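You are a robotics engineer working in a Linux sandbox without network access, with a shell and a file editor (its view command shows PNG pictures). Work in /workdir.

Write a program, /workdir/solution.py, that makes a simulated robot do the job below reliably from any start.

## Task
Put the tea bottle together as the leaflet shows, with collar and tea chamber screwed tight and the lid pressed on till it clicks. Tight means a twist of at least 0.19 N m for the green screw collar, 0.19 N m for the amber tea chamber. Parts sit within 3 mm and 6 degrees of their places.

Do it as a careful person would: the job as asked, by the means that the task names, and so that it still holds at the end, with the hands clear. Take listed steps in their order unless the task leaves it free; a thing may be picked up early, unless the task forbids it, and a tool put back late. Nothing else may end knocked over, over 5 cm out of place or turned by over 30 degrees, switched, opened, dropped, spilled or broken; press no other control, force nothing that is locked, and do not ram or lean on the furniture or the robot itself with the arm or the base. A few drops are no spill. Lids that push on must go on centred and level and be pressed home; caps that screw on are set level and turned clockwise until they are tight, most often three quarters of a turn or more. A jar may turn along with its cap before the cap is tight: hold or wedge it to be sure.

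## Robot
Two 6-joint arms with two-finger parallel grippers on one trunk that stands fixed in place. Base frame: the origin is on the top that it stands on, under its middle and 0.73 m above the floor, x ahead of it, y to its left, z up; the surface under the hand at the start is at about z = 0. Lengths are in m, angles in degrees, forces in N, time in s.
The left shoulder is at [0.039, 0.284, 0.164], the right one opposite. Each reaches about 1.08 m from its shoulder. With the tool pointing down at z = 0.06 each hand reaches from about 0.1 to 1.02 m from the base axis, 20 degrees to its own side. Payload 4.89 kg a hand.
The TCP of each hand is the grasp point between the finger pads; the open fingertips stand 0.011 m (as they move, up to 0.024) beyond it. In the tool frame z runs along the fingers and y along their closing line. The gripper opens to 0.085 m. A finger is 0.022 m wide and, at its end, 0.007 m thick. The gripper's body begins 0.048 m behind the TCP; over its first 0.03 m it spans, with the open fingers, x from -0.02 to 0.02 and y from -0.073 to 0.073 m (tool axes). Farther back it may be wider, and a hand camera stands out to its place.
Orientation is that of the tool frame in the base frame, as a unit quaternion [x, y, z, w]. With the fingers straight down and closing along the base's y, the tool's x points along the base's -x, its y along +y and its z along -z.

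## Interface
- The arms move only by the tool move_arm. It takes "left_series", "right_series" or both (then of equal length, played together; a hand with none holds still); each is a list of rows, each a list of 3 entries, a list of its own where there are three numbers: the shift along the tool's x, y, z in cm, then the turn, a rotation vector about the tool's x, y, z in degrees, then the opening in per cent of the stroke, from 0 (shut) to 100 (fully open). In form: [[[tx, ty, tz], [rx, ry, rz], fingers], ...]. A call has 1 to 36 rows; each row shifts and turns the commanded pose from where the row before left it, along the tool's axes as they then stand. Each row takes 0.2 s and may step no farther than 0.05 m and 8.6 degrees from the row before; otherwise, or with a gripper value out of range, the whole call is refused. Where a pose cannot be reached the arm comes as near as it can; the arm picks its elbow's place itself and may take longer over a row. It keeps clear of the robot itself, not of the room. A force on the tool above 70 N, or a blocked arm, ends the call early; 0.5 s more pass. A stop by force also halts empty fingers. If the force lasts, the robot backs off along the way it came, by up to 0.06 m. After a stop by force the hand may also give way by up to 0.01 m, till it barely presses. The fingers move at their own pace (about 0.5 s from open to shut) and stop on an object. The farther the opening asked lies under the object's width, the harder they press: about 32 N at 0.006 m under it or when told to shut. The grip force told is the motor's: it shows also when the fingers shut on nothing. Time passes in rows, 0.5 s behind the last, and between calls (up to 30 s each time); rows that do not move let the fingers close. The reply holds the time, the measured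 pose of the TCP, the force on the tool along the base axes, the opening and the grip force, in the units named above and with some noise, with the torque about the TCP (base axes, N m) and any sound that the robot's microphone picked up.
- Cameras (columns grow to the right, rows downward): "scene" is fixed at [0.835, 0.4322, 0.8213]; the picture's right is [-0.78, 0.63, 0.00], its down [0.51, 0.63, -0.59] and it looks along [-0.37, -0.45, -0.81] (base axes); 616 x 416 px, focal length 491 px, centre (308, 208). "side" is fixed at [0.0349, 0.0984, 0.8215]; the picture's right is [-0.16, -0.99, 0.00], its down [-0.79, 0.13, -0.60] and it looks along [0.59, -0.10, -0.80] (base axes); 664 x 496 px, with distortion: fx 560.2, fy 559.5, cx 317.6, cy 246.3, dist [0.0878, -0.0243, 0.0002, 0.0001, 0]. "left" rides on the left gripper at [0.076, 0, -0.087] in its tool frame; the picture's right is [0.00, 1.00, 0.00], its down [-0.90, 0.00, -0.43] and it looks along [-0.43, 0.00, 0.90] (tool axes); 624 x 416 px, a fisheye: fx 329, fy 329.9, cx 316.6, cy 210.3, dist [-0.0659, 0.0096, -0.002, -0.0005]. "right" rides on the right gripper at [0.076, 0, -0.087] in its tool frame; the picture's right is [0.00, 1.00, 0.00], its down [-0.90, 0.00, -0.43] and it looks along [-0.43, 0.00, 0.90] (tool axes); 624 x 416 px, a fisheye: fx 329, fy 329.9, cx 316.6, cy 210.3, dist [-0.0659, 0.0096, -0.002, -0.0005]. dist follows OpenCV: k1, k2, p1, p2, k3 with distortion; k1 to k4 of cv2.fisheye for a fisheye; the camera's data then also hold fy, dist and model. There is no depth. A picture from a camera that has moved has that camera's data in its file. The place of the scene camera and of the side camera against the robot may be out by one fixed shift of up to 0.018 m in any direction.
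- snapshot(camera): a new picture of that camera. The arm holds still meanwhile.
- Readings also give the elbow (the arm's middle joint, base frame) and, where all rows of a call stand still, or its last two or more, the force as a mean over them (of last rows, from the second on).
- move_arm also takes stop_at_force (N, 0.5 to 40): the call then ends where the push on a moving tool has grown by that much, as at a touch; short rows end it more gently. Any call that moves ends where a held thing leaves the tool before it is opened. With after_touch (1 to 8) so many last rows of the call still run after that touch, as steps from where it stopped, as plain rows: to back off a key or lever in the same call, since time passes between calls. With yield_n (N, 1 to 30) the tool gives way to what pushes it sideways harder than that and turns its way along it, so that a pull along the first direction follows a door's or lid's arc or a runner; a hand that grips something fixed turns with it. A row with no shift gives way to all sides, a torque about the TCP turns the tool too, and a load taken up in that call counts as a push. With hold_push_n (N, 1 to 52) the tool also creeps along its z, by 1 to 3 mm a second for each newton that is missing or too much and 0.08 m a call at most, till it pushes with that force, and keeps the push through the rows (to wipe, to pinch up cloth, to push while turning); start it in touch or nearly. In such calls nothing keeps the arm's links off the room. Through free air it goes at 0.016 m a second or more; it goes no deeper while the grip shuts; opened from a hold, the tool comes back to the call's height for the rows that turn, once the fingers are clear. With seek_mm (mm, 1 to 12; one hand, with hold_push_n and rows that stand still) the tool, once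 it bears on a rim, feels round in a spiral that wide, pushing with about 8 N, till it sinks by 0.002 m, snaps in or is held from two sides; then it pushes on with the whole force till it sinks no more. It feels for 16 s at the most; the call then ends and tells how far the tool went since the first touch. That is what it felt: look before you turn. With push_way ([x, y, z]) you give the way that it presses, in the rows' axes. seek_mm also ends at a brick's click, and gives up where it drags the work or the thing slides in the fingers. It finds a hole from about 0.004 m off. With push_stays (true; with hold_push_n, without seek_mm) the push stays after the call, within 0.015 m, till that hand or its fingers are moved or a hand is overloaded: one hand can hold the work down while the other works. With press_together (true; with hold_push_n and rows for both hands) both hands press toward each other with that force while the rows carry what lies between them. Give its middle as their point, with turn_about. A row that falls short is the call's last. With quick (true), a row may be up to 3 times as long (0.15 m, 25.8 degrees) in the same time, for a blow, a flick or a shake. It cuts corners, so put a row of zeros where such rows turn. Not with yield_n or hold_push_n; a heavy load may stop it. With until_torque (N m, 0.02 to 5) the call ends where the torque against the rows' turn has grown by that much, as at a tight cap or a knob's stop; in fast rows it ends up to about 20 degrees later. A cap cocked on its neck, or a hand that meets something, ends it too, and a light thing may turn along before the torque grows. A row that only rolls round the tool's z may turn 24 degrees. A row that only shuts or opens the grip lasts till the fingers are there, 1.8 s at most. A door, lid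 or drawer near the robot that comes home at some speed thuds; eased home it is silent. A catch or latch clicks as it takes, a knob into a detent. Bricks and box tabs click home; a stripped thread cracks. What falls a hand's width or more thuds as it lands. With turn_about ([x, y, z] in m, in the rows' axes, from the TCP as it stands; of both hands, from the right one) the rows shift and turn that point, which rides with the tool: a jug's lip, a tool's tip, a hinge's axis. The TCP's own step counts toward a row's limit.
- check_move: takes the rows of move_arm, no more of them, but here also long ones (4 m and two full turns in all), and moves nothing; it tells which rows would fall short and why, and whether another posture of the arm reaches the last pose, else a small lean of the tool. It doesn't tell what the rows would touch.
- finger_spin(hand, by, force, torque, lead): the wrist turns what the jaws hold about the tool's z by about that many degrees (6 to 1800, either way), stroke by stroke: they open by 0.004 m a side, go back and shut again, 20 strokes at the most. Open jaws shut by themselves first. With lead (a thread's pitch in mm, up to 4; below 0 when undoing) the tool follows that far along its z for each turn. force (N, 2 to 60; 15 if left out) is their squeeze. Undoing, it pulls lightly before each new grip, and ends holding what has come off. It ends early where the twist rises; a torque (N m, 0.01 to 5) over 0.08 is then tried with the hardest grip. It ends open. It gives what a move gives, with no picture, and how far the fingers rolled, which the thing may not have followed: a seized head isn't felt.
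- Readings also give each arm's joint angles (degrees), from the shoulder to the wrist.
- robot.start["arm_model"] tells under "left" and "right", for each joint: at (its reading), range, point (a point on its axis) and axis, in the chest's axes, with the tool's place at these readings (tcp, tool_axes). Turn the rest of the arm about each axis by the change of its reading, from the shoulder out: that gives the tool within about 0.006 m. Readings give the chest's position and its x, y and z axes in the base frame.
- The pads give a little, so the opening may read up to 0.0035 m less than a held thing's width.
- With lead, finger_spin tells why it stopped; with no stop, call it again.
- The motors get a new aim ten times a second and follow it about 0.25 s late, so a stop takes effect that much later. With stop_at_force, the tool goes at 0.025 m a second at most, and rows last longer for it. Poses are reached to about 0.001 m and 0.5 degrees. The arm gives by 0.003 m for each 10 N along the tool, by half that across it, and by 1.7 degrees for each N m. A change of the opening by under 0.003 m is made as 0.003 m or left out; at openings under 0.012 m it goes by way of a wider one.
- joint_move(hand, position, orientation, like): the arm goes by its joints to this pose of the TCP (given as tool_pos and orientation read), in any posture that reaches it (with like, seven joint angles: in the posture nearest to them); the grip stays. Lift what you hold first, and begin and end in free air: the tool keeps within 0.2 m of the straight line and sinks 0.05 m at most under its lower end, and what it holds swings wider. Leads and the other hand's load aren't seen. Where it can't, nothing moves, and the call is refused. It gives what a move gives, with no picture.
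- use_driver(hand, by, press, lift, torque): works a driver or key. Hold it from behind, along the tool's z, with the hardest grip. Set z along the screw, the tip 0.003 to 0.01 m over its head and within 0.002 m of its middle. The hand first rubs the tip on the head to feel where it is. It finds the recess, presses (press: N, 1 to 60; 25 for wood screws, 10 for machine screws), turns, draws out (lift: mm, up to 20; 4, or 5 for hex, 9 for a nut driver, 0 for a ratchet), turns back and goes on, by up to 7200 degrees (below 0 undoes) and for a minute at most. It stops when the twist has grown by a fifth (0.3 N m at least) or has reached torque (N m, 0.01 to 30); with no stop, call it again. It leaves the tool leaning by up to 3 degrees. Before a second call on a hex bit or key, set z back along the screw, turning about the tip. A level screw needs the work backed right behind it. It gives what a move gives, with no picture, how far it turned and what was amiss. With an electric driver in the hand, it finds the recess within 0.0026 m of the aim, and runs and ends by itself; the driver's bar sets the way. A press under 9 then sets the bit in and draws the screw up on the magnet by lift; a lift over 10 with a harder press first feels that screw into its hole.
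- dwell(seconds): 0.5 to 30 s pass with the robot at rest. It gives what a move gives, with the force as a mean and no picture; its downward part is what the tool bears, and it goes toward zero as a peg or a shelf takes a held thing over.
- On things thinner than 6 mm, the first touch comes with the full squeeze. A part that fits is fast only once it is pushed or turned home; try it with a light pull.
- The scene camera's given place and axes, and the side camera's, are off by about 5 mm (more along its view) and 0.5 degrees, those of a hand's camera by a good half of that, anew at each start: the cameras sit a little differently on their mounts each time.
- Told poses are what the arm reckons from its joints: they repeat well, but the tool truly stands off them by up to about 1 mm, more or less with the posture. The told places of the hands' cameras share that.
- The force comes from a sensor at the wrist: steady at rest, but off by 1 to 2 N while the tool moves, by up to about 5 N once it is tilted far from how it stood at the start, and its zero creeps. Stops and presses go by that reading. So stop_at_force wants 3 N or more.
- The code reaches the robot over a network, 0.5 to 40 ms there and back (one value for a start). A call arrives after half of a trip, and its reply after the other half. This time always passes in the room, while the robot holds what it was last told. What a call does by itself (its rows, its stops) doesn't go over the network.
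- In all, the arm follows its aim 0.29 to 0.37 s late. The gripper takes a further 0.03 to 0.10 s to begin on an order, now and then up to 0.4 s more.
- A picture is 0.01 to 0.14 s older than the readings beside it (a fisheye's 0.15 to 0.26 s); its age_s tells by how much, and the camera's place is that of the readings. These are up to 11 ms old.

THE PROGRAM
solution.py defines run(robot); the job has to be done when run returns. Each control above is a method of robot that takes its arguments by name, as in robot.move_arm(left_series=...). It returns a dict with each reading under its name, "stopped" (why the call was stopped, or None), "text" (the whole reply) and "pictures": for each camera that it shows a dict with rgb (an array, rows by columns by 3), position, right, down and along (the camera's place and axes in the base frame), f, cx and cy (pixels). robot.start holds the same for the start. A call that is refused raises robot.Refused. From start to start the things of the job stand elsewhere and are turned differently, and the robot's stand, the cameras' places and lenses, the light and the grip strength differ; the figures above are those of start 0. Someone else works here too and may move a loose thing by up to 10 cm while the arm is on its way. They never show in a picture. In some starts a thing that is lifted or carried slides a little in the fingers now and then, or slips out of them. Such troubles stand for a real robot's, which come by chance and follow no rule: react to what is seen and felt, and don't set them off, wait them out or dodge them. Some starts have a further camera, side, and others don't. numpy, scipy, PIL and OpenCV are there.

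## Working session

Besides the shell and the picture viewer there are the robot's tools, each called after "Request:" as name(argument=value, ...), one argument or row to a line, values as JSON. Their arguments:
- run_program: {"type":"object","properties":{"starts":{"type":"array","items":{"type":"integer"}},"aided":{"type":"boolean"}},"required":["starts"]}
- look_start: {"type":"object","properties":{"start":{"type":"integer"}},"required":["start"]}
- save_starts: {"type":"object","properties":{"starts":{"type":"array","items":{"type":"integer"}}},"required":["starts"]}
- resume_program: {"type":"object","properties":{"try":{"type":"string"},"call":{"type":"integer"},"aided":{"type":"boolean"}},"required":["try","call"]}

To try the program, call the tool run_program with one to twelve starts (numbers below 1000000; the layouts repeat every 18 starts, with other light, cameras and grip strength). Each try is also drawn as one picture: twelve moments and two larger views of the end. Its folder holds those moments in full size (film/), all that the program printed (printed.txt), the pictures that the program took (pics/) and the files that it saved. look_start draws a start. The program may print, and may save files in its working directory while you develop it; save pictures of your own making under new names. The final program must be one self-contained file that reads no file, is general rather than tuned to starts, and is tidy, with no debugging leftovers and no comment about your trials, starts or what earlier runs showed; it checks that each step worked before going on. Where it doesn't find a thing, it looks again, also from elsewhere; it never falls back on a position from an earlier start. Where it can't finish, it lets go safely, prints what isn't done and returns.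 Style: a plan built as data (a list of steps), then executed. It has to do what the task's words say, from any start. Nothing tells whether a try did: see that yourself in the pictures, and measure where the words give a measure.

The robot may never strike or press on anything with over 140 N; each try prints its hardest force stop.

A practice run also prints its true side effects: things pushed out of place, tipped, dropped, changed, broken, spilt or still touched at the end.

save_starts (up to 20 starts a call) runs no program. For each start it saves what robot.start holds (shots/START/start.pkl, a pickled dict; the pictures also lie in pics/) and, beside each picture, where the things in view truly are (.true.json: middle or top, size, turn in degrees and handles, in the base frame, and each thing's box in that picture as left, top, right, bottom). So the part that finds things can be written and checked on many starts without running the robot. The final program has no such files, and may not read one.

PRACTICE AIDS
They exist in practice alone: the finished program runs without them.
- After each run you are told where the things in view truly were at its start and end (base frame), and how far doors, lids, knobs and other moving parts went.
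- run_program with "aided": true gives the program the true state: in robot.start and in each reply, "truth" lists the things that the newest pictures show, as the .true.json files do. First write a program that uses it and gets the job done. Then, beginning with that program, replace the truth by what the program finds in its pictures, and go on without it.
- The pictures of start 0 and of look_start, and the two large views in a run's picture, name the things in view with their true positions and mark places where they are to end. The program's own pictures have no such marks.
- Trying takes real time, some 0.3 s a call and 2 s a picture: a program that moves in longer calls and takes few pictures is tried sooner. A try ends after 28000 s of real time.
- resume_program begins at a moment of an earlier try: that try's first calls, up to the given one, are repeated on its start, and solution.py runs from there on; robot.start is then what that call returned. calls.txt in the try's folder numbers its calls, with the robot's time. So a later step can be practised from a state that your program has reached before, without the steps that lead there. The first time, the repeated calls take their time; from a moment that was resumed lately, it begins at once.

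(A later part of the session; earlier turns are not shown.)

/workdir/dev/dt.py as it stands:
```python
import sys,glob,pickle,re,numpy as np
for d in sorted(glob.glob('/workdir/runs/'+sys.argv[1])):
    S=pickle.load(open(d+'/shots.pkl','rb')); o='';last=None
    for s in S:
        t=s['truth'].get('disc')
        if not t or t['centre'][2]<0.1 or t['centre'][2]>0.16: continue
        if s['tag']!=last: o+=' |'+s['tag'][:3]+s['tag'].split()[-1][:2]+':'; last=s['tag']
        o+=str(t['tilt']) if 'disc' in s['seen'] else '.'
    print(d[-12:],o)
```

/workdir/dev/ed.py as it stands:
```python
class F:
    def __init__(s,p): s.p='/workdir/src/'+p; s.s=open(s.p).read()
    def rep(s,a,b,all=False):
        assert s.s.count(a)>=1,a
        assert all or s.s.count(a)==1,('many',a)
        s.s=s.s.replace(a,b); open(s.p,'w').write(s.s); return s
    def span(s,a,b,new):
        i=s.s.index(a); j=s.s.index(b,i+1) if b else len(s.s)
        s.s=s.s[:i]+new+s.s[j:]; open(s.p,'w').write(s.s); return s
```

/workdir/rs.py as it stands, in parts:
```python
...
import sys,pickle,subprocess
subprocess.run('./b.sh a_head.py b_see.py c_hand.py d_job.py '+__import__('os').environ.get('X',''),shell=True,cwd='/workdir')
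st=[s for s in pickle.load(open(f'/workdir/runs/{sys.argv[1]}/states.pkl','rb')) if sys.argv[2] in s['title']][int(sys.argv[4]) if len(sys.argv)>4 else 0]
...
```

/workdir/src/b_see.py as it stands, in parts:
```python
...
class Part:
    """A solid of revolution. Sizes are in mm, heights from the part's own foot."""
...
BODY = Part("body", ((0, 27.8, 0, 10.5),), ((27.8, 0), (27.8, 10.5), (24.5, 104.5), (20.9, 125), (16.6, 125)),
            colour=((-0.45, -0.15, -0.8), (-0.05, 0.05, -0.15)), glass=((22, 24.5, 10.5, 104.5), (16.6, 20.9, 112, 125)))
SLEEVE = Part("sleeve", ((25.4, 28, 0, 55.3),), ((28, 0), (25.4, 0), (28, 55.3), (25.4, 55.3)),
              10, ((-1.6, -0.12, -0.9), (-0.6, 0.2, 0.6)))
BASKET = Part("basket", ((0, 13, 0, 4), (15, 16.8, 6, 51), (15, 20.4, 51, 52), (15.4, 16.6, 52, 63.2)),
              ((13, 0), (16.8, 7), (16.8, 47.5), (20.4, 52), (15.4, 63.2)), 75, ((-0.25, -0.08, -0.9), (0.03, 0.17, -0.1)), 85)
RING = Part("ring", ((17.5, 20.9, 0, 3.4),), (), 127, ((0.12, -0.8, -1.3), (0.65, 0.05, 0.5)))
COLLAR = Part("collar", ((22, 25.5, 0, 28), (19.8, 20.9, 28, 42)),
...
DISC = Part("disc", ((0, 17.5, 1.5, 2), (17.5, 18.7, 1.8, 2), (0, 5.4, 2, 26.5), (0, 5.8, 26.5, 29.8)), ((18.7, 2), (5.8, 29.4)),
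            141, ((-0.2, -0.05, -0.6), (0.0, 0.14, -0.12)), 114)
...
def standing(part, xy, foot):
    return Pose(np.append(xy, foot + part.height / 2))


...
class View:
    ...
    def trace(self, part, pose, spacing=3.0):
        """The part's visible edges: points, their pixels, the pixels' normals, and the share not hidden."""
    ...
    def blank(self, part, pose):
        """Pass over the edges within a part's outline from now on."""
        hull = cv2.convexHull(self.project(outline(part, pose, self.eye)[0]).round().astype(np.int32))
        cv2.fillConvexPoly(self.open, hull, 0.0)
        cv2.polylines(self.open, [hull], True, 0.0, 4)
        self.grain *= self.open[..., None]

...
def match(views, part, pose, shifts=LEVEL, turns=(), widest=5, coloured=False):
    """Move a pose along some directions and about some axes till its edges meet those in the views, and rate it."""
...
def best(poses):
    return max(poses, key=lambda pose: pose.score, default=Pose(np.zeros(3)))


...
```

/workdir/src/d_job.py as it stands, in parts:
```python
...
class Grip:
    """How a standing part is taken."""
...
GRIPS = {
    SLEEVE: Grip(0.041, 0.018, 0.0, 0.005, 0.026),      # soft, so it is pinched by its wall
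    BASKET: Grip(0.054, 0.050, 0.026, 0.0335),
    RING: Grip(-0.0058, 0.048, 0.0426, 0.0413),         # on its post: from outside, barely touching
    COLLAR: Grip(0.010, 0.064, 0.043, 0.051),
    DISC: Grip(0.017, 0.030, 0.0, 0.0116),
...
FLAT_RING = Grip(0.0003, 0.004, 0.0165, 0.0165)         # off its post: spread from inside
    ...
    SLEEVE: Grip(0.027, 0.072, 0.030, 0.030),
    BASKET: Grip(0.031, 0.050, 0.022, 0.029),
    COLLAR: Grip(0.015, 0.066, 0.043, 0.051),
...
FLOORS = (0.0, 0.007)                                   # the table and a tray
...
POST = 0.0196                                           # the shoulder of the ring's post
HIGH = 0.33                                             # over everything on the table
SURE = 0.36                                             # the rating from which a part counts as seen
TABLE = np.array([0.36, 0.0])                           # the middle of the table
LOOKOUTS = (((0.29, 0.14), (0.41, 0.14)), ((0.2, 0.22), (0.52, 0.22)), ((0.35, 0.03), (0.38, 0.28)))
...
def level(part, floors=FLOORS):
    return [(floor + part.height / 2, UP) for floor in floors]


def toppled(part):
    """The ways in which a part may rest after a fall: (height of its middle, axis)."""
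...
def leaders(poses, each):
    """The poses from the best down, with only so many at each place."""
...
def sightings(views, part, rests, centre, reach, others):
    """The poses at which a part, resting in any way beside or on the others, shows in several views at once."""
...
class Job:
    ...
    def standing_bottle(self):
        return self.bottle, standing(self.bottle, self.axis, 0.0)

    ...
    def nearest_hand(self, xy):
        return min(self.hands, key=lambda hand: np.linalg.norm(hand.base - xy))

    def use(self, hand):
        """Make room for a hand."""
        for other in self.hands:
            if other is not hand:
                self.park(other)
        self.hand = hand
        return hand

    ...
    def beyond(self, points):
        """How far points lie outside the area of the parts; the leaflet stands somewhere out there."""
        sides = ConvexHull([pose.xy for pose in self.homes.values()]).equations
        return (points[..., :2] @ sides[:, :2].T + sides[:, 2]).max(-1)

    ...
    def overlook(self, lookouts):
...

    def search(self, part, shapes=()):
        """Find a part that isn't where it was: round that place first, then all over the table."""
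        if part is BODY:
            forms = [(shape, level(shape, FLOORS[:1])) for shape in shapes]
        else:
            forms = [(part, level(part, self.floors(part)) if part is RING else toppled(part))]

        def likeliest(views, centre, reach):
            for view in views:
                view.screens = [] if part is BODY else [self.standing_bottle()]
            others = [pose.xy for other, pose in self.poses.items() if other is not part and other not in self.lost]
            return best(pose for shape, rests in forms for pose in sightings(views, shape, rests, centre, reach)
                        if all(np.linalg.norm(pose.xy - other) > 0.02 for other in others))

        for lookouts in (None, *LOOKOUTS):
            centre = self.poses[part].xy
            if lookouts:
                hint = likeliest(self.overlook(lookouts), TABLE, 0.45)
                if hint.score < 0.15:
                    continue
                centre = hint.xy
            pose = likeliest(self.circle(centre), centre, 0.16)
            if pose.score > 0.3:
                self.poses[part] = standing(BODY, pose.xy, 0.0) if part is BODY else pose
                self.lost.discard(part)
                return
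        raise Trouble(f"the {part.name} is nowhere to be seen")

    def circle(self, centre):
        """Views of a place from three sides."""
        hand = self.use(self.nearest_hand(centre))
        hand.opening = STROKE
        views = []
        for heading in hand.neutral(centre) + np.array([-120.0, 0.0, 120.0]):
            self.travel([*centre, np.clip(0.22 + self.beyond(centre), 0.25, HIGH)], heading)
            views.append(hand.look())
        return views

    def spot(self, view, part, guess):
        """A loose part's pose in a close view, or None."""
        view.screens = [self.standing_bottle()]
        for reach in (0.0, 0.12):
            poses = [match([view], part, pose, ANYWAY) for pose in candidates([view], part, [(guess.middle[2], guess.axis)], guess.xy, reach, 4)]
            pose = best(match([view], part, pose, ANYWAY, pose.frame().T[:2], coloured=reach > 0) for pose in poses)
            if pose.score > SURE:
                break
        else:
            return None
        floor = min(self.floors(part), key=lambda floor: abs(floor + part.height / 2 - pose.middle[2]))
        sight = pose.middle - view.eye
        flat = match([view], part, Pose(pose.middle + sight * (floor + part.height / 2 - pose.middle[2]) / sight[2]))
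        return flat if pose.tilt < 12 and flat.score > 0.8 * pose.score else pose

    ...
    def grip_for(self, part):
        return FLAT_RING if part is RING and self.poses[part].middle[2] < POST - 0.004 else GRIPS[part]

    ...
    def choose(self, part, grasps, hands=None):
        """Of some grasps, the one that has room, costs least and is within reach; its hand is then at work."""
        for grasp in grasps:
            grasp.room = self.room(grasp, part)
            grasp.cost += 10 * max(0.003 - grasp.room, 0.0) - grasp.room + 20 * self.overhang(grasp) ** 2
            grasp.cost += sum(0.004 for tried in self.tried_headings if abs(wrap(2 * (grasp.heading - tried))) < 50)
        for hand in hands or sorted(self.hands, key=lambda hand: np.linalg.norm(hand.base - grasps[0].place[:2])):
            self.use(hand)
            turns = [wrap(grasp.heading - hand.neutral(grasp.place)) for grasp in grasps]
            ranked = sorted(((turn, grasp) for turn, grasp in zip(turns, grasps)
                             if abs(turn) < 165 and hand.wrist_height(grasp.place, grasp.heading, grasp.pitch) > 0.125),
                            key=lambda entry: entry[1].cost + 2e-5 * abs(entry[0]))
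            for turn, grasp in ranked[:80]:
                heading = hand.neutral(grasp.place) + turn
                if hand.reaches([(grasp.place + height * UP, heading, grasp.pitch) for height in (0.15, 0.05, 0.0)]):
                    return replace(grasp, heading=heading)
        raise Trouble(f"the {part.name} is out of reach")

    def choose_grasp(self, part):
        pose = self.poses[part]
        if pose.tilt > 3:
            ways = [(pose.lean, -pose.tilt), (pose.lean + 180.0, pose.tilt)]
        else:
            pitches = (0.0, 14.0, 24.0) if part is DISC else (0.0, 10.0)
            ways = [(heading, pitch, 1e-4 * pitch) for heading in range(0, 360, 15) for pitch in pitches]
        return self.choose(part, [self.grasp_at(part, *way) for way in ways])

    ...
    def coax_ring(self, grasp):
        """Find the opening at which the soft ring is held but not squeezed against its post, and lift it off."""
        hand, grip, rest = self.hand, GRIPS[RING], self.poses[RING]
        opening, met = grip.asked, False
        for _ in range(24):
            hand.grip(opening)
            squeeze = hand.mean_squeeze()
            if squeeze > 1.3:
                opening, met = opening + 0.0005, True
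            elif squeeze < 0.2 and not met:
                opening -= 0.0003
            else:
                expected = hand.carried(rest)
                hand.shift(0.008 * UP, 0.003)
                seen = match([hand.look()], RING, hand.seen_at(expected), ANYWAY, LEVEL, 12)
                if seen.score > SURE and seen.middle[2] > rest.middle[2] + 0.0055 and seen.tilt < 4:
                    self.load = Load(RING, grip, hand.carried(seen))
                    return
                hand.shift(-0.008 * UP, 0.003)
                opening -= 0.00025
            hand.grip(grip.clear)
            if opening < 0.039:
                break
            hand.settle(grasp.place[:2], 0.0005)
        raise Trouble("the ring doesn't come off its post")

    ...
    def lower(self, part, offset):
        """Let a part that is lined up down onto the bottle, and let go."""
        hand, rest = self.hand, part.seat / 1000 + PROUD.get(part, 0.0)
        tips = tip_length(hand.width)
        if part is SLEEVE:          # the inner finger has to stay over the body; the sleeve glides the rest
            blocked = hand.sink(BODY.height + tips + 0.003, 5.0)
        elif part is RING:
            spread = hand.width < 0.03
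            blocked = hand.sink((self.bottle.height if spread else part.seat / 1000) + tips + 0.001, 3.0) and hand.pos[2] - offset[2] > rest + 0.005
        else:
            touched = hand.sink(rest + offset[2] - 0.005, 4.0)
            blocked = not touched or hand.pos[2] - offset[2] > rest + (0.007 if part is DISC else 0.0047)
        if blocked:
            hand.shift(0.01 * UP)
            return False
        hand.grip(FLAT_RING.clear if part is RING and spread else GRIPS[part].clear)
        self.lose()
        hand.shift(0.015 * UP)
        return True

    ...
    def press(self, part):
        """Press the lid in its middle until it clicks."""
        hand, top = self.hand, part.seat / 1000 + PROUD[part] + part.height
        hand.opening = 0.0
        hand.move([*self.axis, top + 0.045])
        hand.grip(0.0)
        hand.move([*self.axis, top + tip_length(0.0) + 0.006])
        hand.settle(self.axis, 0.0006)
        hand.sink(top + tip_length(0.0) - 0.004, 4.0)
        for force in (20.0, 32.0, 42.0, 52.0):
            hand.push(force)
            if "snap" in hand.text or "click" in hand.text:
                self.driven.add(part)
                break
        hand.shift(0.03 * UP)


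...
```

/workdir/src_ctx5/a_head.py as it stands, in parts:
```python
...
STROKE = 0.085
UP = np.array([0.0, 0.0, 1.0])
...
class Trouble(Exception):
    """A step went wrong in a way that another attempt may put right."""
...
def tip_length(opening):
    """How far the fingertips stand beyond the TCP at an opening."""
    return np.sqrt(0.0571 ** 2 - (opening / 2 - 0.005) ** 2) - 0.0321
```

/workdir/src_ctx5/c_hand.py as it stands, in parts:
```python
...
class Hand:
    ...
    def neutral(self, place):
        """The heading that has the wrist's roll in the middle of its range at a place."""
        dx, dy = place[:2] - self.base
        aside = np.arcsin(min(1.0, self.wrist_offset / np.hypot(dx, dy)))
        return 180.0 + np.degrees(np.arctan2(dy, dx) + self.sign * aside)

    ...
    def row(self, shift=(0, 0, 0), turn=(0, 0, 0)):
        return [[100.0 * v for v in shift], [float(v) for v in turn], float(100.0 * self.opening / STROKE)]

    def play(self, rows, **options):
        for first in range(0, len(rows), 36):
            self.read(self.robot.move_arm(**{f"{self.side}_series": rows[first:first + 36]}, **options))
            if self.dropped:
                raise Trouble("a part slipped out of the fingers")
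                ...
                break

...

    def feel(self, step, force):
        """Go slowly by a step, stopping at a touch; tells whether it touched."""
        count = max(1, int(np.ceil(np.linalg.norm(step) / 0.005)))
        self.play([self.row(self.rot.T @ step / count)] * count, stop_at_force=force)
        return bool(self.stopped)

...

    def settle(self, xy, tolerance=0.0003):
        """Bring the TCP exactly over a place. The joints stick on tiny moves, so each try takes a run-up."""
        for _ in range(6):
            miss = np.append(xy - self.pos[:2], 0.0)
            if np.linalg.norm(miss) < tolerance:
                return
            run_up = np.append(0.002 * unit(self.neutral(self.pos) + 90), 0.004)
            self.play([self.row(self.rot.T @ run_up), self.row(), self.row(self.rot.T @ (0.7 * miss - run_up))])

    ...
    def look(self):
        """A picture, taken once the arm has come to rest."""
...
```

```bash
cd /workdir/dev; cat > e1.py <<'EOF'
from ed import F
f=F('b_see.py')
f.span('BASKET = Part(','RING = Part(','''BASKET = Part("basket", ((0, 13, 0, 4), (15, 16.8, 6, 51.5), (15, 19.4, 51.5, 52), (19.4, 20.4, 51.8, 52), (15.4, 16.6, 52, 63.2)),
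              ((13, 0), (16.8, 7), (20.4, 52), (15.4, 63.2), (16.6, 63.2)), 75, ((-0.25, -0.08, -0.9), (0.03, 0.17, -0.1)), 85)
''')
f=F('d_job.py')
f.rep('BASKET: Grip(0.031, 0.050, 0.022, 0.029)','BASKET: Grip(0.031, 0.050, 0.026, 0.0336)')
f.span('    def search(','    def spot(','''    def search(self, part, shapes=()):
        """Find a part that isn't where it was: round that place first, then all over the table."""
        forms = [(shape, level(shape, FLOORS[:1])) for shape in shapes] or [(part, toppled(part))]

        def likeliest(views, centre, reach):
            others = self.account_for(views, part)
            return leaders([pose for shape, rests in forms for pose in sightings(views, shape, rests, centre, reach, others)], 1)

        for lookouts in (None, *LOOKOUTS):
            centre = self.poses[part].xy
            hints = likeliest(self.overlook(lookouts), TABLE, 0.45) if lookouts else likeliest(self.circle(centre, 0.25), centre, 0.16)
            found = []
            for hint in hints[:3]:
                if hint.score > max(0.15, 0.9 * best(found).score):
                    found += likeliest(self.circle(hint.xy, 0.15), hint.xy, 0.05)
            pose = best(found)
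            if pose.score > (0.27 if part in (BODY, DISC, BASKET) else SURE):
                if part in (SLEEVE, RING) and pose.tilt > 90:       # these are the same either way up
                    pose.axis = -pose.axis
                self.poses[part] = standing(BODY, pose.xy, 0.0) if part is BODY else pose
                self.lost.discard(part)
                return
        raise Trouble(f"the {part.name} is nowhere to be seen")

    def account_for(self, views, sought):
        """Set aside what some views show of the other parts; gives the poses of those that are there."""
        there = []
        for view in views:
            view.screens = [] if sought is BODY else [self.standing_bottle()]
        for part, pose in self.poses.items():
            witnesses = [view for view in views if view.trace(part, pose)[3] > 0.6]
            if witnesses and part not in (sought, BODY, *self.lost):
                seen = match(witnesses, part, pose, widest=8)
                if seen.score > 0.28:
                    there.append(seen)
                    for view in views:
                        view.blank(part, match([view], part, seen, widest=2))
        return there

    def circle(self, centre, height):
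        """Views of a place from three sides, from a height or as much higher as the things round it ask."""
        hand = self.use(self.nearest_hand(centre))
        hand.opening = STROKE
        if BODY in self.lost or np.linalg.norm(centre - self.axis) < 0.12:
            height = max(height, self.bottle.height + 0.05)
        height = max(height, min(HIGH, 0.1 + 2.5 * self.beyond(centre)))
        views = []
        for heading in hand.neutral(centre) + np.array([-120.0, 0.0, 120.0]):
            (hand.move if views else self.travel)([*centre, height], heading, 0.0)
            views.append(hand.look())
        return views

''')
f.rep('''        for grasp in grasps:
            grasp.room =''','''        if not grasps:
            raise Trouble(f"there is no way to take the {part.name}")
        for grasp in grasps:
            grasp.room =''')
f.rep("and seen.tilt < 4:","and seen.tilt < rest.tilt + 4:")
f.rep('''        return FLAT_RING if part is RING and self.poses[part].middle[2] < POST - 0.004 else GRIPS[part]''','''        pose = self.poses[part]
        return FLAT_RING if part is RING and pose.middle[2] < POST - 0.004 and pose.tilt < 10 else GRIPS[part]''')
f.rep('''            if pose.score > SURE:
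                break
        else:
            return None''','''            if pose.score > (0.5 if part is RING else SURE):
                break
        else:
            return None''')
EOF
python3 e1.py; cd ..; grep -h '> spot ring' runs/034*/log.txt | awk '{print $0}' | sed 's/.*sc //' | cut -c1-4 | sort | head -5; python3 dev/dt.py '034*' | head -30; ./lg.sh 034_start200 '===== put lid' '===== press' 220 | tail -12
```

```text
0.61
0.61
0.63
0.64
0.64
034_start200  |insdi:44 |appch:44 |linli:44 |insch:55 |scrch:5677 |insch:77 |strdi:73 |appli:33 |linli:33 |insli:6666
034_start201  |insdi:22 |appch:22 |linli:22 |insch:22 |scrch:2220 |insch:00 |strdi:0 |appli:00 |linli:00 |insli:0000
034_start202  |insdi:55 |appch:55 |linli:55 |insch:55 |scrch:5777 |insch:77 |strdi:7664 |appli:44 |linli:44 |insli:4444
034_start203  |insdi:00 |appch:00 |linli:00 |insch:00 |scrch:0011 |insch:11 |strdi:1 |appli:11 |linli:11 |insli:1111
034_start204  |insdi:00 |appch:00 |linli:00 |insch:22 |scrch:2333 |insch:33 |strdi:3 |appli:33 |linli:33 |insli:3333
034_start205  |insdi:66 |appch:66 |linli:66 |insch:55 |scrch:5668 |insch:88 |strdi:842 |appli:22 |linli:22 |insli:2233
034_start206  |insdi:00 |appch:00 |linli:00 |insch:11 |scrch:1101 |insch:11 |strdi:1 |appli:11 |linli:11 |insli:1111
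034_start207  |insdi:22 |appch:22 |linli:22 |insch:11 |scrch:1111 |insch:22 |strdi:2 |appli:22 |linli:22 |insli:2222
034_start208  |insdi:00 |appch:00 |linli:00 |insch:88 |scrch:8888 |insch:88 |strdi:82 |appli:22 |linli:22 |insli:2222
034_start209  |insdi:22 |appch:22 |linli:22 |insch:22 |scrch:2222 |insch:00 |strdi:0 |appli:00 |linli:00 |insli:0000
034_start210  |insdi:44 |appch:44 |linli:44 |insch:55 |scrch:5666 |insch:66 |strdi:63 |appli:33 |linli:33 |insli:3344
034_start211  |insdi:00 |appch:000 |linli:00 |insch:00 |scrch:0002 |insch:33 |strdi:3 |appli:33 |linli:33 |insli:3333
#469 t653 L n3 | 510.8 -10.9 233.2 h149 l0.2 [0.1,0.2,0.4] T0.00 c46.0 w53.6 g26.7 
#470 t654 L n3 | 510.4 -10.0 232.5 h149 l0.2 [0.4,0.0,0.3] T0.01 c46.0 w53.6 g26.4  > line_up  [ 0.1 -0.6 26.6]
-- lower lid
#471 t656 L n4 saf=4.0| 510.5 -10.2 221.4 h149 l0.1 [0.2,0.5,1.7] T0.02 c46.0 w53.6 g26.9 r4: TOUCH
#472 t657 L n3 | 510.5 -10.2 221.3 h149 l0.1 [0.6,0.2,0.4] T0.02 c66.0 w66.8 g0.0 
#473 t658 L n1 | 510.6 -10.2 236.0 h149 l0.1 [0.5,-0.1,0.2] T-0.01 c66.0 w66.8 g0.0 
-- inspect lid
#474 t659 L n1 | 510.3 -10.2 255.7 h149 l0.4 [0.3,0.0,-0.1] T-0.02 c85.0 w85.2 g0.0 
#475 t661 L n9 | 507.8 9.7 255.5 h99 l0.1 [0.6,-0.6,0.1] T0.01 c85.0 w85.2 g0.1 
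#476 t662 L n1 | 507.1 10.3 255.4 h99 l0.1 [0.8,-0.1,0.4] T0.00 c85.0 w85.2 g0.1 
#479 t667 L n16 | 491.8 -16.0 255.2 h199 l0.3 [0.6,0.3,0.6] T0.00 c85.0 w85.2 g0.1  > spot_bottle  0.5 [510.3  -9.4  62.5].0 sc 0.53 ERR [ 1.3  0.6 -0.5] ttilt 0 > inspect lid [509.9  -9.3 203.6].1 sc 0.62 ERR [0.9 0.7 1
===== press lid
```

```bash
cd /workdir/dev; cat > e2.py <<'EOF'
from ed import F
f=F('c_hand.py')
f.span('    def feel(','    def settle(','''    def feel(self, step, force, creep=0.0):
        """Go slowly by a step and creep over its last stretch, stopping at a touch; tells whether it touched."""
        length, rows = max(np.linalg.norm(step), 1e-6), []
        for stretch, pace in ((length - creep, 0.005), (min(length, creep), 0.001)):
            count = int(np.ceil(stretch / pace))
            rows += [self.row(self.rot.T @ step * stretch / length / count) for _ in range(count)]
        self.play(rows, stop_at_force=force)
        return bool(self.stopped)

    def sink(self, height, force, creep=0.0):
        return self.feel(UP * (height - self.pos[2]), force, creep)

''')
f=F('d_job.py')
f.rep("touched = hand.sink(rest + offset[2] - 0.005, 4.0)","touched = hand.sink(rest + offset[2] - 0.005, 4.0, 0.011)")
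f.rep("hand.sink(top + tip_length(0.0) - 0.004, 4.0)","hand.sink(top + tip_length(0.0) - 0.004, 4.0, 0.01)")
EOF
python3 e2.py; cd ..; ./b.sh a_head.py b_see.py c_hand.py d_job.py; cat dev/fin.py; cat dev/dt.py
```

```text
import sys,glob,pickle,re,numpy as np
for d in sorted(glob.glob('/workdir/runs/'+sys.argv[1])):
    L=open(d+'/log.txt').read()
    S=pickle.load(open(d+'/shots.pkl','rb')); t=S[-1]['truth']
    tq=[m for m in re.findall(r'ut=0.36\|.*? T(\S+) .*',L)]
    ok=['torque' in m for m in re.findall(r'ut=0.36\|.*',L)]
    print(d.split('/')[-1],{n[:3]:t[n]['tilt'] for n in t if n in('disc','ring','basket','lid','collar','chamber','sleeve') and t[n]['tilt']},'T',tq,ok,'knob',re.findall(r'> knob_offset\s+(\S+ true \S+)',L),'snap',L.count('snap"')+L.count('heard: snap'),re.findall(r'cpu \d+',L), L.count('====='))
import sys,glob,pickle,re,numpy as np
for d in sorted(glob.glob('/workdir/runs/'+sys.argv[1])):
    S=pickle.load(open(d+'/shots.pkl','rb')); o='';last=None
    for s in S:
        t=s['truth'].get('disc')
        if not t or t['centre'][2]<0.1 or t['centre'][2]>0.16: continue
        if s['tag']!=last: o+=' |'+s['tag'][:3]+s['tag'].split()[-1][:2]+':'; last=s['tag']
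        o+=str(t['tilt']) if 'disc' in s['seen'] else '.'
    print(d[-12:],o)
```

Request:
run_program(
  starts=[400,401,402,403,404,405,406,407,408,409,410,411],
  aided=true,
)

```text
start 400: the program ran to its end; ended at 787 s after 571 calls; force stops 0; side effects: none; picture: runs/036_start400/film.png
truly, at the start (base frame, m): tea bottle body middle [0.44, -0.064, 0.063], turned 115.0 degrees; teal grip sleeve middle [0.423, -0.289, 0.034], turned 91.0 degrees; steel strainer basket middle [0.421, -0.213, 0.038], turned 91.0 degrees; orange seal ring middle [0.521, -0.211, 0.021], turned 91.0 degrees; steel sieve disc middle [0.495, 0.188, 0.022], turned 94.0 degrees; green screw collar middle [0.5, 0.112, 0.028], turned 94.0 degrees; amber tea chamber middle [0.4, 0.106, 0.037], turned 94.0 degrees; tea bottle lid middle [0.395, 0.182, 0.015], turned 94.0 degrees; grey tea bottle tray middle [0.472, -0.25, 0.012], turned 91.0 degrees; cream tea bottle tray middle [0.448, 0.147, 0.007], turned 94.0 degrees; tea bottle leaflet middle [0.176, -0.099, 0.133], turned 96.0 degrees
truly, at the end (base frame, m): tea bottle body middle [0.45, -0.068, 0.063], turned 62.0 degrees; teal grip sleeve middle [0.451, -0.069, 0.038], turned 15.0 degrees; steel strainer basket middle [0.45, -0.068, 0.107], turned 52.0 degrees; orange seal ring middle [0.45, -0.069, 0.129], turned 52.0 degrees; steel sieve disc middle [0.451, -0.068, 0.156], turned -16.0 degrees; green screw collar middle [0.45, -0.068, 0.134], turned 23.0 degrees; amber tea chamber middle [0.45, -0.068, 0.171], turned 49.0 degrees; tea bottle lid middle [0.45, -0.068, 0.201], turned 69.0 degrees; grey tea bottle tray middle [0.472, -0.25, 0.012], turned 91.0 degrees; cream tea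 bottle tray middle [0.448, 0.147, 0.007], turned 94.0 degrees; tea bottle leaflet middle [0.176, -0.099, 0.133], turned 96.0 degrees
the bottle is put together

start 401: the program ran to its end; ended at 734 s after 514 calls; force stops 0; side effects: none; picture: runs/036_start401/film.png
truly, at the start (base frame, m): tea bottle body middle [0.485, -0.036, 0.063], turned 84.0 degrees; teal grip sleeve middle [0.456, -0.275, 0.034], turned 81.0 degrees; steel strainer basket middle [0.468, -0.2, 0.038], turned 81.0 degrees; orange seal ring middle [0.567, -0.216, 0.021], turned 81.0 degrees; steel sieve disc middle [0.556, 0.187, 0.022], turned 103.0 degrees; green screw collar middle [0.573, 0.113, 0.028], turned 103.0 degrees; amber tea chamber middle [0.475, 0.091, 0.037], turned 103.0 degrees; tea bottle lid middle [0.459, 0.165, 0.015], turned 103.0 degrees; grey tea bottle tray middle [0.511, -0.245, 0.012], turned 81.0 degrees; cream tea bottle tray middle [0.516, 0.139, 0.007], turned 103.0 degrees
truly, at the end (base frame, m): tea bottle body middle [0.495, -0.041, 0.063], turned 27.0 degrees; teal grip sleeve middle [0.495, -0.041, 0.038], turned 1.0 degrees; steel strainer basket middle [0.495, -0.041, 0.106], turned 37.0 degrees; orange seal ring middle [0.496, -0.041, 0.129], turned 36.0 degrees; steel sieve disc middle [0.495, -0.041, 0.155], turned 58.0 degrees; green screw collar middle [0.495, -0.041, 0.134], turned -20.0 degrees; amber tea chamber middle [0.495, -0.041, 0.171], turned 73.0 degrees; tea bottle lid middle [0.495, -0.041, 0.201], turned 85.0 degrees; grey tea bottle tray middle [0.511, -0.245, 0.012], turned 81.0 degrees; tea bottle leaflet middle [0.244, -0.148, 0.133], turned 100.0 degrees; cream tea bottle tray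 middle [0.516, 0.139, 0.007], turned 103.0 degrees
the bottle is put together

start 402: the program ran to its end; ended at 695 s after 497 calls; force stops 0; side effects: none; picture: runs/036_start402/film.png
truly, at the start (base frame, m): tea bottle body middle [0.47, -0.03, 0.063], turned 107.0 degrees; teal grip sleeve middle [0.457, -0.216, 0.034], turned 78.0 degrees; steel strainer basket middle [0.473, -0.142, 0.038], turned 78.0 degrees; orange seal ring middle [0.571, -0.163, 0.021], turned 78.0 degrees; steel sieve disc middle [0.58, 0.238, 0.022], turned 90.0 degrees; green screw collar middle [0.58, 0.162, 0.028], turned 90.0 degrees; amber tea chamber middle [0.48, 0.162, 0.037], turned 90.0 degrees; tea bottle lid middle [0.48, 0.238, 0.015], turned 90.0 degrees; grey tea bottle tray middle [0.514, -0.189, 0.012], turned 78.0 degrees; cream tea bottle tray middle [0.53, 0.2, 0.007], turned 90.0 degrees; tea bottle leaflet middle [0.227, 0.1, 0.133], turned 74.0 degrees
truly, at the end (base frame, m): tea bottle body middle [0.479, -0.032, 0.063], turned 57.0 degrees; teal grip sleeve middle [0.479, -0.032, 0.038], turned 26.0 degrees; steel strainer basket middle [0.479, -0.033, 0.106], turned 43.0 degrees; orange seal ring middle [0.48, -0.032, 0.129], turned 44.0 degrees; steel sieve disc middle [0.479, -0.032, 0.156], turned 37.0 degrees; green screw collar middle [0.479, -0.032, 0.134], turned -27.0 degrees; amber tea chamber middle [0.479, -0.032, 0.171], turned 55.0 degrees; tea bottle lid middle [0.479, -0.032, 0.201], turned 56.0 degrees; cream tea bottle tray middle [0.53, 0.2, 0.007], turned 90.0 degrees; grey tea bottle tray middle [0.514, -0.189, 0.012], turned 78.0 degrees; tea bottle leaflet middle [0.227, 0.1, 0.133], turned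 74.0 degrees; yellow t-shirt middle [0.317, -0.535, 0.011], its own corners (two of the hem, then the upper outer ends) [[0.207, -0.563, 0.013], [0.208, -0.487, 0.008], [0.287, -0.469, 0.009], [0.288, -0.598, 0.011]], the middle of its top edge [0.205, -0.54, 0.009], 28% lying open
the bottle is put together

start 403: the program ran to its end; ended at 1119 s after 629 calls; force stops 0; side effects: none; picture: runs/036_start403/film.png
truly, at the start (base frame, m): tea bottle body middle [0.184, 0.04, 0.063], turned -54.0 degrees; teal grip sleeve middle [0.238, 0.235, 0.034], turned -94.0 degrees; steel strainer basket middle [0.233, 0.159, 0.038], turned -94.0 degrees; orange seal ring middle [0.133, 0.166, 0.021], turned -94.0 degrees; steel sieve disc middle [0.143, -0.234, 0.022], turned -91.0 degrees; green screw collar middle [0.145, -0.158, 0.028], turned -91.0 degrees; amber tea chamber middle [0.245, -0.16, 0.037], turned -91.0 degrees; tea bottle lid middle [0.243, -0.236, 0.015], turned -91.0 degrees; tea bottle leaflet middle [0.478, -0.06, 0.133], turned -105.0 degrees
truly, at the end (base frame, m): tea bottle body middle [0.184, 0.04, 0.063], turned -54.0 degrees; teal grip sleeve middle [0.184, 0.039, 0.038], turned -130.0 degrees; steel strainer basket middle [0.184, 0.039, 0.107], turned -116.0 degrees; orange seal ring middle [0.184, 0.039, 0.129], turned -100.0 degrees; steel sieve disc middle [0.143, -0.234, 0.022], turned -91.0 degrees; green screw collar middle [0.23, 0.163, 0.028], turned -60.0 degrees; amber tea chamber middle [0.245, -0.16, 0.037], turned -91.0 degrees; tea bottle lid middle [0.243, -0.236, 0.015], turned -91.0 degrees; tea bottle leaflet middle [0.478, -0.06, 0.133], turned -105.0 degrees; yellow t-shirt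 middle [0.383, 0.535, 0.011], its own corners (two of the hem, then the upper outer ends) [[0.493, 0.563, 0.013], [0.492, 0.487, 0.008], [0.413, 0.469, 0.009], [0.413, 0.598, 0.011]], the middle of its top edge [0.495, 0.54, 0.009], 28% lying open
set the collar on the body: the collar doesn't line up with the bottle
set the collar on the body: the fingers missed the collar
set the collar on the body: the fingers missed the collar
set the collar on the body: the right hand was stopped on its way
set the collar on the body: the right hand was stopped on its way
set the collar on the body: the collar doesn't line up with the bottle
not done: set the collar on the body; screw the collar tight; lay the disc in the collar; set the chamber on the collar; screw the chamber tight; see that the disc is still level; set the lid on the chamber; press the lid home

start 404: the program ran to its end; ended at 768 s after 565 calls; force stops 0; side effects: none; picture: runs/036_start404/film.png
truly, at the start (base frame, m): tea bottle body middle [0.2, -0.014, 0.063], turned -128.0 degrees; teal grip sleeve middle [0.226, 0.235, 0.034], turned -92.0 degrees; steel strainer basket middle [0.223, 0.159, 0.038], turned -92.0 degrees; orange seal ring middle [0.124, 0.163, 0.021], turned -92.0 degrees; steel sieve disc middle [0.14, -0.227, 0.022], turned -92.0 degrees; green screw collar middle [0.143, -0.151, 0.028], turned -92.0 degrees; amber tea chamber middle [0.242, -0.155, 0.037], turned -92.0 degrees; tea bottle lid middle [0.24, -0.231, 0.015], turned -92.0 degrees; tea bottle leaflet middle [0.484, 0.014, 0.133], turned -71.0 degrees
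truly, at the end (base frame, m): tea bottle body middle [0.202, -0.011, 0.063], turned -151.0 degrees; teal grip sleeve middle [0.202, -0.011, 0.038], turned -154.0 degrees; steel strainer basket middle [0.202, -0.011, 0.107], turned -143.0 degrees; orange seal ring middle [0.202, -0.011, 0.129], turned -126.0 degrees; steel sieve disc middle [0.202, -0.011, 0.156], turned -81.0 degrees; green screw collar middle [0.202, -0.011, 0.134], turned -120.0 degrees; amber tea chamber middle [0.202, -0.011, 0.171], turned -75.0 degrees; tea bottle lid middle [0.202, -0.011, 0.201], turned -55.0 degrees; tea bottle leaflet middle [0.484, 0.014, 0.133], turned -71.0 degrees; yellow t-shirt middle [0.383, 0.535, 0.011], its own corners (two of the hem, then the upper outer ends) [[0.493, 0.563, 0.013], [0.492, 0.487, 0.008], [0.413, 0.469, 0.009], [0.413, 0.598, 0.011]], the middle of its top edge [0.495, 0.54, 0.009], 28% lying open
the bottle is put together

start 405: the program ran to its end; ended at 930 s after 608 calls; force stops 1, the hardest at 70 N; side effects: none; picture: runs/036_start405/film.png
truly, at the start (base frame, m): tea bottle body middle [0.203, -0.028, 0.063], turned -96.0 degrees; teal grip sleeve middle [0.234, 0.233, 0.034], turned -85.0 degrees; steel strainer basket middle [0.24, 0.157, 0.038], turned -85.0 degrees; orange seal ring middle [0.141, 0.15, 0.021], turned -85.0 degrees; steel sieve disc middle [0.124, -0.228, 0.022], turned -89.0 degrees; green screw collar middle [0.123, -0.152, 0.028], turned -89.0 degrees; amber tea chamber middle [0.222, -0.149, 0.037], turned -89.0 degrees; tea bottle lid middle [0.224, -0.225, 0.015], turned -89.0 degrees; tea bottle leaflet middle [0.491, -0.093, 0.133], turned -72.0 degrees
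truly, at the end (base frame, m): tea bottle body middle [0.21, -0.023, 0.063], turned -125.0 degrees; teal grip sleeve middle [0.21, -0.024, 0.038], turned -159.0 degrees; steel strainer basket middle [0.21, -0.024, 0.106], turned -140.0 degrees; orange seal ring middle [0.209, -0.024, 0.129], turned -127.0 degrees; steel sieve disc middle [0.21, -0.023, 0.156], turned -79.0 degrees; green screw collar middle [0.21, -0.023, 0.134], turned -156.0 degrees; amber tea chamber middle [0.21, -0.023, 0.171], turned -76.0 degrees; tea bottle lid middle [0.21, -0.023, 0.201], turned -77.0 degrees; tea bottle leaflet middle [0.51, -0.086, 0.133], turned -69.0 degrees; yellow t-shirt middle [0.383, 0.535, 0.011], its own corners (two of the hem, then the upper outer ends) [[0.493, 0.563, 0.013], [0.492, 0.487, 0.008], [0.413, 0.469, 0.009], [0.413, 0.598, 0.011]], the middle of its top edge [0.495, 0.54, 0.009], 28% lying open
hang the basket in the body: the right hand was stopped on its way
set the lid on the chamber: a part slipped out of the fingers
the bottle is put together

start 406: the program ran to its end; ended at 904 s after 635 calls; force stops 0; side effects: none; picture: runs/036_start406/film.png
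truly, at the start (base frame, m): tea bottle body middle [0.484, -0.052, 0.063], turned 90.0 degrees; teal grip sleeve middle [0.43, -0.288, 0.034], turned 90.0 degrees; steel strainer basket middle [0.43, -0.212, 0.038], turned 90.0 degrees; orange seal ring middle [0.53, -0.212, 0.021], turned 90.0 degrees; steel sieve disc middle [0.509, 0.173, 0.022], turned 87.0 degrees; green screw collar middle [0.505, 0.097, 0.028], turned 87.0 degrees; amber tea chamber middle [0.405, 0.102, 0.037], turned 87.0 degrees; tea bottle lid middle [0.409, 0.178, 0.015], turned 87.0 degrees; cream tea bottle tray middle [0.457, 0.137, 0.007], turned 87.0 degrees; grey tea bottle tray middle [0.48, -0.25, 0.012], turned 90.0 degrees; tea bottle leaflet middle [0.183, -0.038, 0.133], turned 90.0 degrees
truly, at the end (base frame, m): tea bottle body middle [0.49, -0.047, 0.063], turned 40.0 degrees; teal grip sleeve middle [0.489, -0.047, 0.038], turned 75.0 degrees; steel strainer basket middle [0.49, -0.047, 0.106], turned 51.0 degrees; orange seal ring middle [0.491, -0.048, 0.129], turned 50.0 degrees; steel sieve disc middle [0.49, -0.047, 0.156], turned 37.0 degrees; green screw collar middle [0.49, -0.047, 0.134], turned -29.0 degrees; amber tea chamber middle [0.49, -0.047, 0.171], turned 52.0 degrees; tea bottle lid middle [0.49, -0.047, 0.201], turned 68.0 degrees; grey tea bottle tray middle [0.48, -0.25, 0.012], turned 90.0 degrees; cream tea bottle tray middle [0.457, 0.137, 0.007], turned 87.0 degrees
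set the collar on the body: the collar doesn't line up with the bottle
set the collar on the body: the collar doesn't line up with the bottle
the bottle is put together

start 407: the program ran to its end; ended at 802 s after 573 calls; force stops 0; side effects: none; picture: runs/036_start407/film.png
truly, at the start (base frame, m): tea bottle body middle [0.212, -0.038, 0.063], turned -61.0 degrees; teal grip sleeve middle [0.226, 0.237, 0.034], turned -93.0 degrees; steel strainer basket middle [0.223, 0.161, 0.038], turned -93.0 degrees; orange seal ring middle [0.123, 0.166, 0.021], turned -93.0 degrees; steel sieve disc middle [0.133, -0.22, 0.022], turned -95.0 degrees; green screw collar middle [0.14, -0.144, 0.028], turned -95.0 degrees; amber tea chamber middle [0.239, -0.153, 0.037], turned -95.0 degrees; tea bottle lid middle [0.233, -0.229, 0.015], turned -95.0 degrees; tea bottle leaflet middle [0.509, -0.043, 0.133], turned -74.0 degrees
truly, at the end (base frame, m): tea bottle body middle [0.219, -0.025, 0.063], turned -130.0 degrees; teal grip sleeve middle [0.219, -0.025, 0.038], turned 166.0 degrees; steel strainer basket middle [0.219, -0.025, 0.107], turned 171.0 degrees; orange seal ring middle [0.218, -0.025, 0.129], turned -171.0 degrees; steel sieve disc middle [0.219, -0.025, 0.156], turned -112.0 degrees; green screw collar middle [0.219, -0.025, 0.134], turned -163.0 degrees; amber tea chamber middle [0.219, -0.025, 0.171], turned -117.0 degrees; tea bottle lid middle [0.219, -0.025, 0.201], turned -64.0 degrees; tea bottle leaflet middle [0.509, -0.043, 0.133], turned -74.0 degrees; yellow t-shirt middle [0.383, 0.535, 0.011], its own corners (two of the hem, then the upper outer ends) [[0.493, 0.563, 0.013], [0.492, 0.487,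 0.008], [0.413, 0.469, 0.009], [0.412, 0.598, 0.011]], the middle of its top edge [0.495, 0.54, 0.009], 28% lying open
the bottle is put together

start 408: the program ran to its end; ended at 684 s after 492 calls; force stops 0; side effects: none; picture: runs/036_start408/film.png
truly, at the start (base frame, m): tea bottle body middle [0.469, -0.066, 0.063], turned 68.0 degrees; teal grip sleeve middle [0.405, -0.278, 0.034], turned 85.0 degrees; steel strainer basket middle [0.411, -0.202, 0.038], turned 85.0 degrees; orange seal ring middle [0.511, -0.21, 0.021], turned 85.0 degrees; steel sieve disc middle [0.53, 0.188, 0.022], turned 90.0 degrees; green screw collar middle [0.53, 0.112, 0.028], turned 90.0 degrees; amber tea chamber middle [0.43, 0.112, 0.037], turned 90.0 degrees; tea bottle lid middle [0.43, 0.188, 0.015], turned 90.0 degrees; grey tea bottle tray middle [0.458, -0.244, 0.012], turned 85.0 degrees; cream tea bottle tray middle [0.48, 0.15, 0.007], turned 90.0 degrees
truly, at the end (base frame, m): tea bottle body middle [0.48, -0.07, 0.063], turned 36.0 degrees; teal grip sleeve middle [0.479, -0.07, 0.038], turned 35.0 degrees; steel strainer basket middle [0.479, -0.071, 0.106], turned 64.0 degrees; orange seal ring middle [0.48, -0.072, 0.129], turned 61.0 degrees; steel sieve disc middle [0.48, -0.07, 0.156], turned 41.0 degrees; green screw collar middle [0.48, -0.07, 0.134], turned 4.0 degrees; amber tea chamber middle [0.48, -0.07, 0.171], turned 57.0 degrees; tea bottle lid middle [0.48, -0.07, 0.201], turned 67.0 degrees; grey tea bottle tray middle [0.458, -0.244, 0.012], turned 85.0 degrees; cream tea bottle tray middle [0.48, 0.15, 0.007], turned 90.0 degrees
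the bottle is put together

start 409: the program ran to its end; ended at 797 s after 548 calls; force stops 0; side effects: none; picture: runs/036_start409/film.png
truly, at the start (base frame, m): tea bottle body middle [0.513, 0.026, 0.063], turned 56.0 degrees; teal grip sleeve middle [0.48, -0.238, 0.034], turned 90.0 degrees; steel strainer basket middle [0.48, -0.162, 0.038], turned 90.0 degrees; orange seal ring middle [0.58, -0.162, 0.021], turned 90.0 degrees; steel sieve disc middle [0.57, 0.223, 0.022], turned 85.0 degrees; green screw collar middle [0.562, 0.148, 0.028], turned 85.0 degrees; amber tea chamber middle [0.463, 0.157, 0.037], turned 85.0 degrees; tea bottle lid middle [0.47, 0.233, 0.015], turned 85.0 degrees; grey tea bottle tray middle [0.53, -0.2, 0.012], turned 90.0 degrees; cream tea bottle tray middle [0.516, 0.19, 0.007], turned 85.0 degrees; tea bottle leaflet middle [0.181, -0.028, 0.133], turned 84.0 degrees
truly, at the end (base frame, m): tea bottle body middle [0.525, 0.02, 0.063], turned -52.0 degrees; teal grip sleeve middle [0.525, 0.021, 0.038], turned -37.0 degrees; steel strainer basket middle [0.525, 0.021, 0.107], turned -54.0 degrees; orange seal ring middle [0.524, 0.02, 0.129], turned -55.0 degrees; steel sieve disc middle [0.525, 0.02, 0.156], turned 13.0 degrees; green screw collar middle [0.525, 0.02, 0.134], turned -89.0 degrees; amber tea chamber middle [0.525, 0.02, 0.171], turned 30.0 degrees; tea bottle lid middle [0.525, 0.02, 0.201], turned 84.0 degrees; cream tea bottle tray middle [0.516, 0.19, 0.007], turned 85.0 degrees; grey tea bottle tray middle [0.53, -0.2, 0.012], turned 90.0 degrees; yellow t-shirt middle [0.317, -0.535, 0.011], its own corners (two of the hem, then the upper outer ends) [[0.207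, -0.563, 0.013], [0.208, -0.487, 0.008], [0.287, -0.469, 0.009], [0.288, -0.598, 0.011]], the middle of its top edge [0.206, -0.54, 0.009], 28% lying open
set the lid on the chamber: a part slipped out of the fingers
the bottle is put together

start 410: the program ran to its end; ended at 929 s after 658 calls; force stops 0; side effects: none; picture: runs/036_start410/film.png
truly, at the start (base frame, m): tea bottle body middle [0.492, 0.008, 0.063], turned 119.0 degrees; teal grip sleeve middle [0.476, -0.229, 0.034], turned 89.0 degrees; steel strainer basket middle [0.477, -0.153, 0.038], turned 89.0 degrees; orange seal ring middle [0.577, -0.155, 0.021], turned 89.0 degrees; steel sieve disc middle [0.58, 0.238, 0.022], turned 90.0 degrees; green screw collar middle [0.58, 0.162, 0.028], turned 90.0 degrees; amber tea chamber middle [0.48, 0.162, 0.037], turned 90.0 degrees; tea bottle lid middle [0.48, 0.238, 0.015], turned 90.0 degrees; cream tea bottle tray middle [0.53, 0.2, 0.007], turned 90.0 degrees; grey tea bottle tray middle [0.526, -0.192, 0.012], turned 89.0 degrees; tea bottle leaflet middle [0.225, 0.006, 0.133], turned 100.0 degrees
truly, at the end (base frame, m): tea bottle body middle [0.494, 0.003, 0.063], turned 100.0 degrees; teal grip sleeve middle [0.494, 0.003, 0.038], turned 59.0 degrees; steel strainer basket middle [0.494, 0.003, 0.106], turned 86.0 degrees; orange seal ring middle [0.494, 0.002, 0.129], turned 115.0 degrees; steel sieve disc middle [0.494, 0.003, 0.156], turned 52.0 degrees; green screw collar middle [0.494, 0.003, 0.134], turned -10.0 degrees; amber tea chamber middle [0.494, 0.003, 0.171], turned 66.0 degrees; tea bottle lid middle [0.494, 0.003, 0.201], turned 68.0 degrees; cream tea bottle tray middle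 [0.53, 0.2, 0.007], turned 90.0 degrees; grey tea bottle tray middle [0.527, -0.192, 0.012], turned 89.0 degrees; yellow t-shirt middle [0.317, -0.535, 0.011], its own corners (two of the hem, then the upper outer ends) [[0.207, -0.563, 0.013], [0.208, -0.487, 0.008], [0.287, -0.469, 0.009], [0.288, -0.598, 0.011]], the middle of its top edge [0.205, -0.54, 0.009], 28% lying open
lay the ring on the basket: the ring doesn't show in the fingers
lay the ring on the basket: the ring doesn't line up with the bottle
the bottle is put together

start 411: the program ran to its end; ended at 697 s after 506 calls; force stops 0; side effects: none; picture: runs/036_start411/film.png
truly, at the start (base frame, m): tea bottle body middle [0.505, -0.035, 0.063], turned 67.0 degrees; teal grip sleeve middle [0.451, -0.235, 0.034], turned 85.0 degrees; steel strainer basket middle [0.458, -0.159, 0.038], turned 85.0 degrees; orange seal ring middle [0.558, -0.168, 0.021], turned 85.0 degrees; steel sieve disc middle [0.549, 0.245, 0.022], turned 97.0 degrees; green screw collar middle [0.558, 0.17, 0.028], turned 97.0 degrees; amber tea chamber middle [0.459, 0.158, 0.037], turned 97.0 degrees; tea bottle lid middle [0.45, 0.233, 0.015], turned 97.0 degrees; cream tea bottle tray middle [0.504, 0.201, 0.007], turned 97.0 degrees; grey tea bottle tray middle [0.505, -0.202, 0.012], turned 85.0 degrees; tea bottle leaflet middle [0.219, 0.065, 0.133], turned 83.0 degrees
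truly, at the end (base frame, m): tea bottle body middle [0.516, -0.039, 0.063], turned 26.0 degrees; teal grip sleeve middle [0.517, -0.039, 0.038], turned 21.0 degrees; steel strainer basket middle [0.516, -0.039, 0.106], turned -80.0 degrees; orange seal ring middle [0.515, -0.039, 0.129], turned -84.0 degrees; steel sieve disc middle [0.516, -0.039, 0.155], turned 49.0 degrees; green screw collar middle [0.516, -0.039, 0.134], turned -6.0 degrees; amber tea chamber middle [0.516, -0.039, 0.171], turned 60.0 degrees; tea bottle lid middle [0.516, -0.039, 0.201], turned 63.0 degrees; cream tea bottle tray middle [0.504, 0.201, 0.007], turned 97.0 degrees; grey tea bottle tray middle [0.505, -0.202, 0.012], turned 85.0 degrees; tea bottle leaflet middle [0.219, 0.065, 0.133], turned 83.0 degrees; yellow t-shirt middle [0.317, -0.535, 0.011], its own corners (two of the hem, then the upper outer ends) [[0.207, -0.563, 0.013], [0.208, -0.487, 0.008], [0.287, -0.469, 0.009], [0.288, -0.598, 0.011]], the middle of its top edge [0.205, -0.54, 0.009], 28% lying open
the bottle is put together
```

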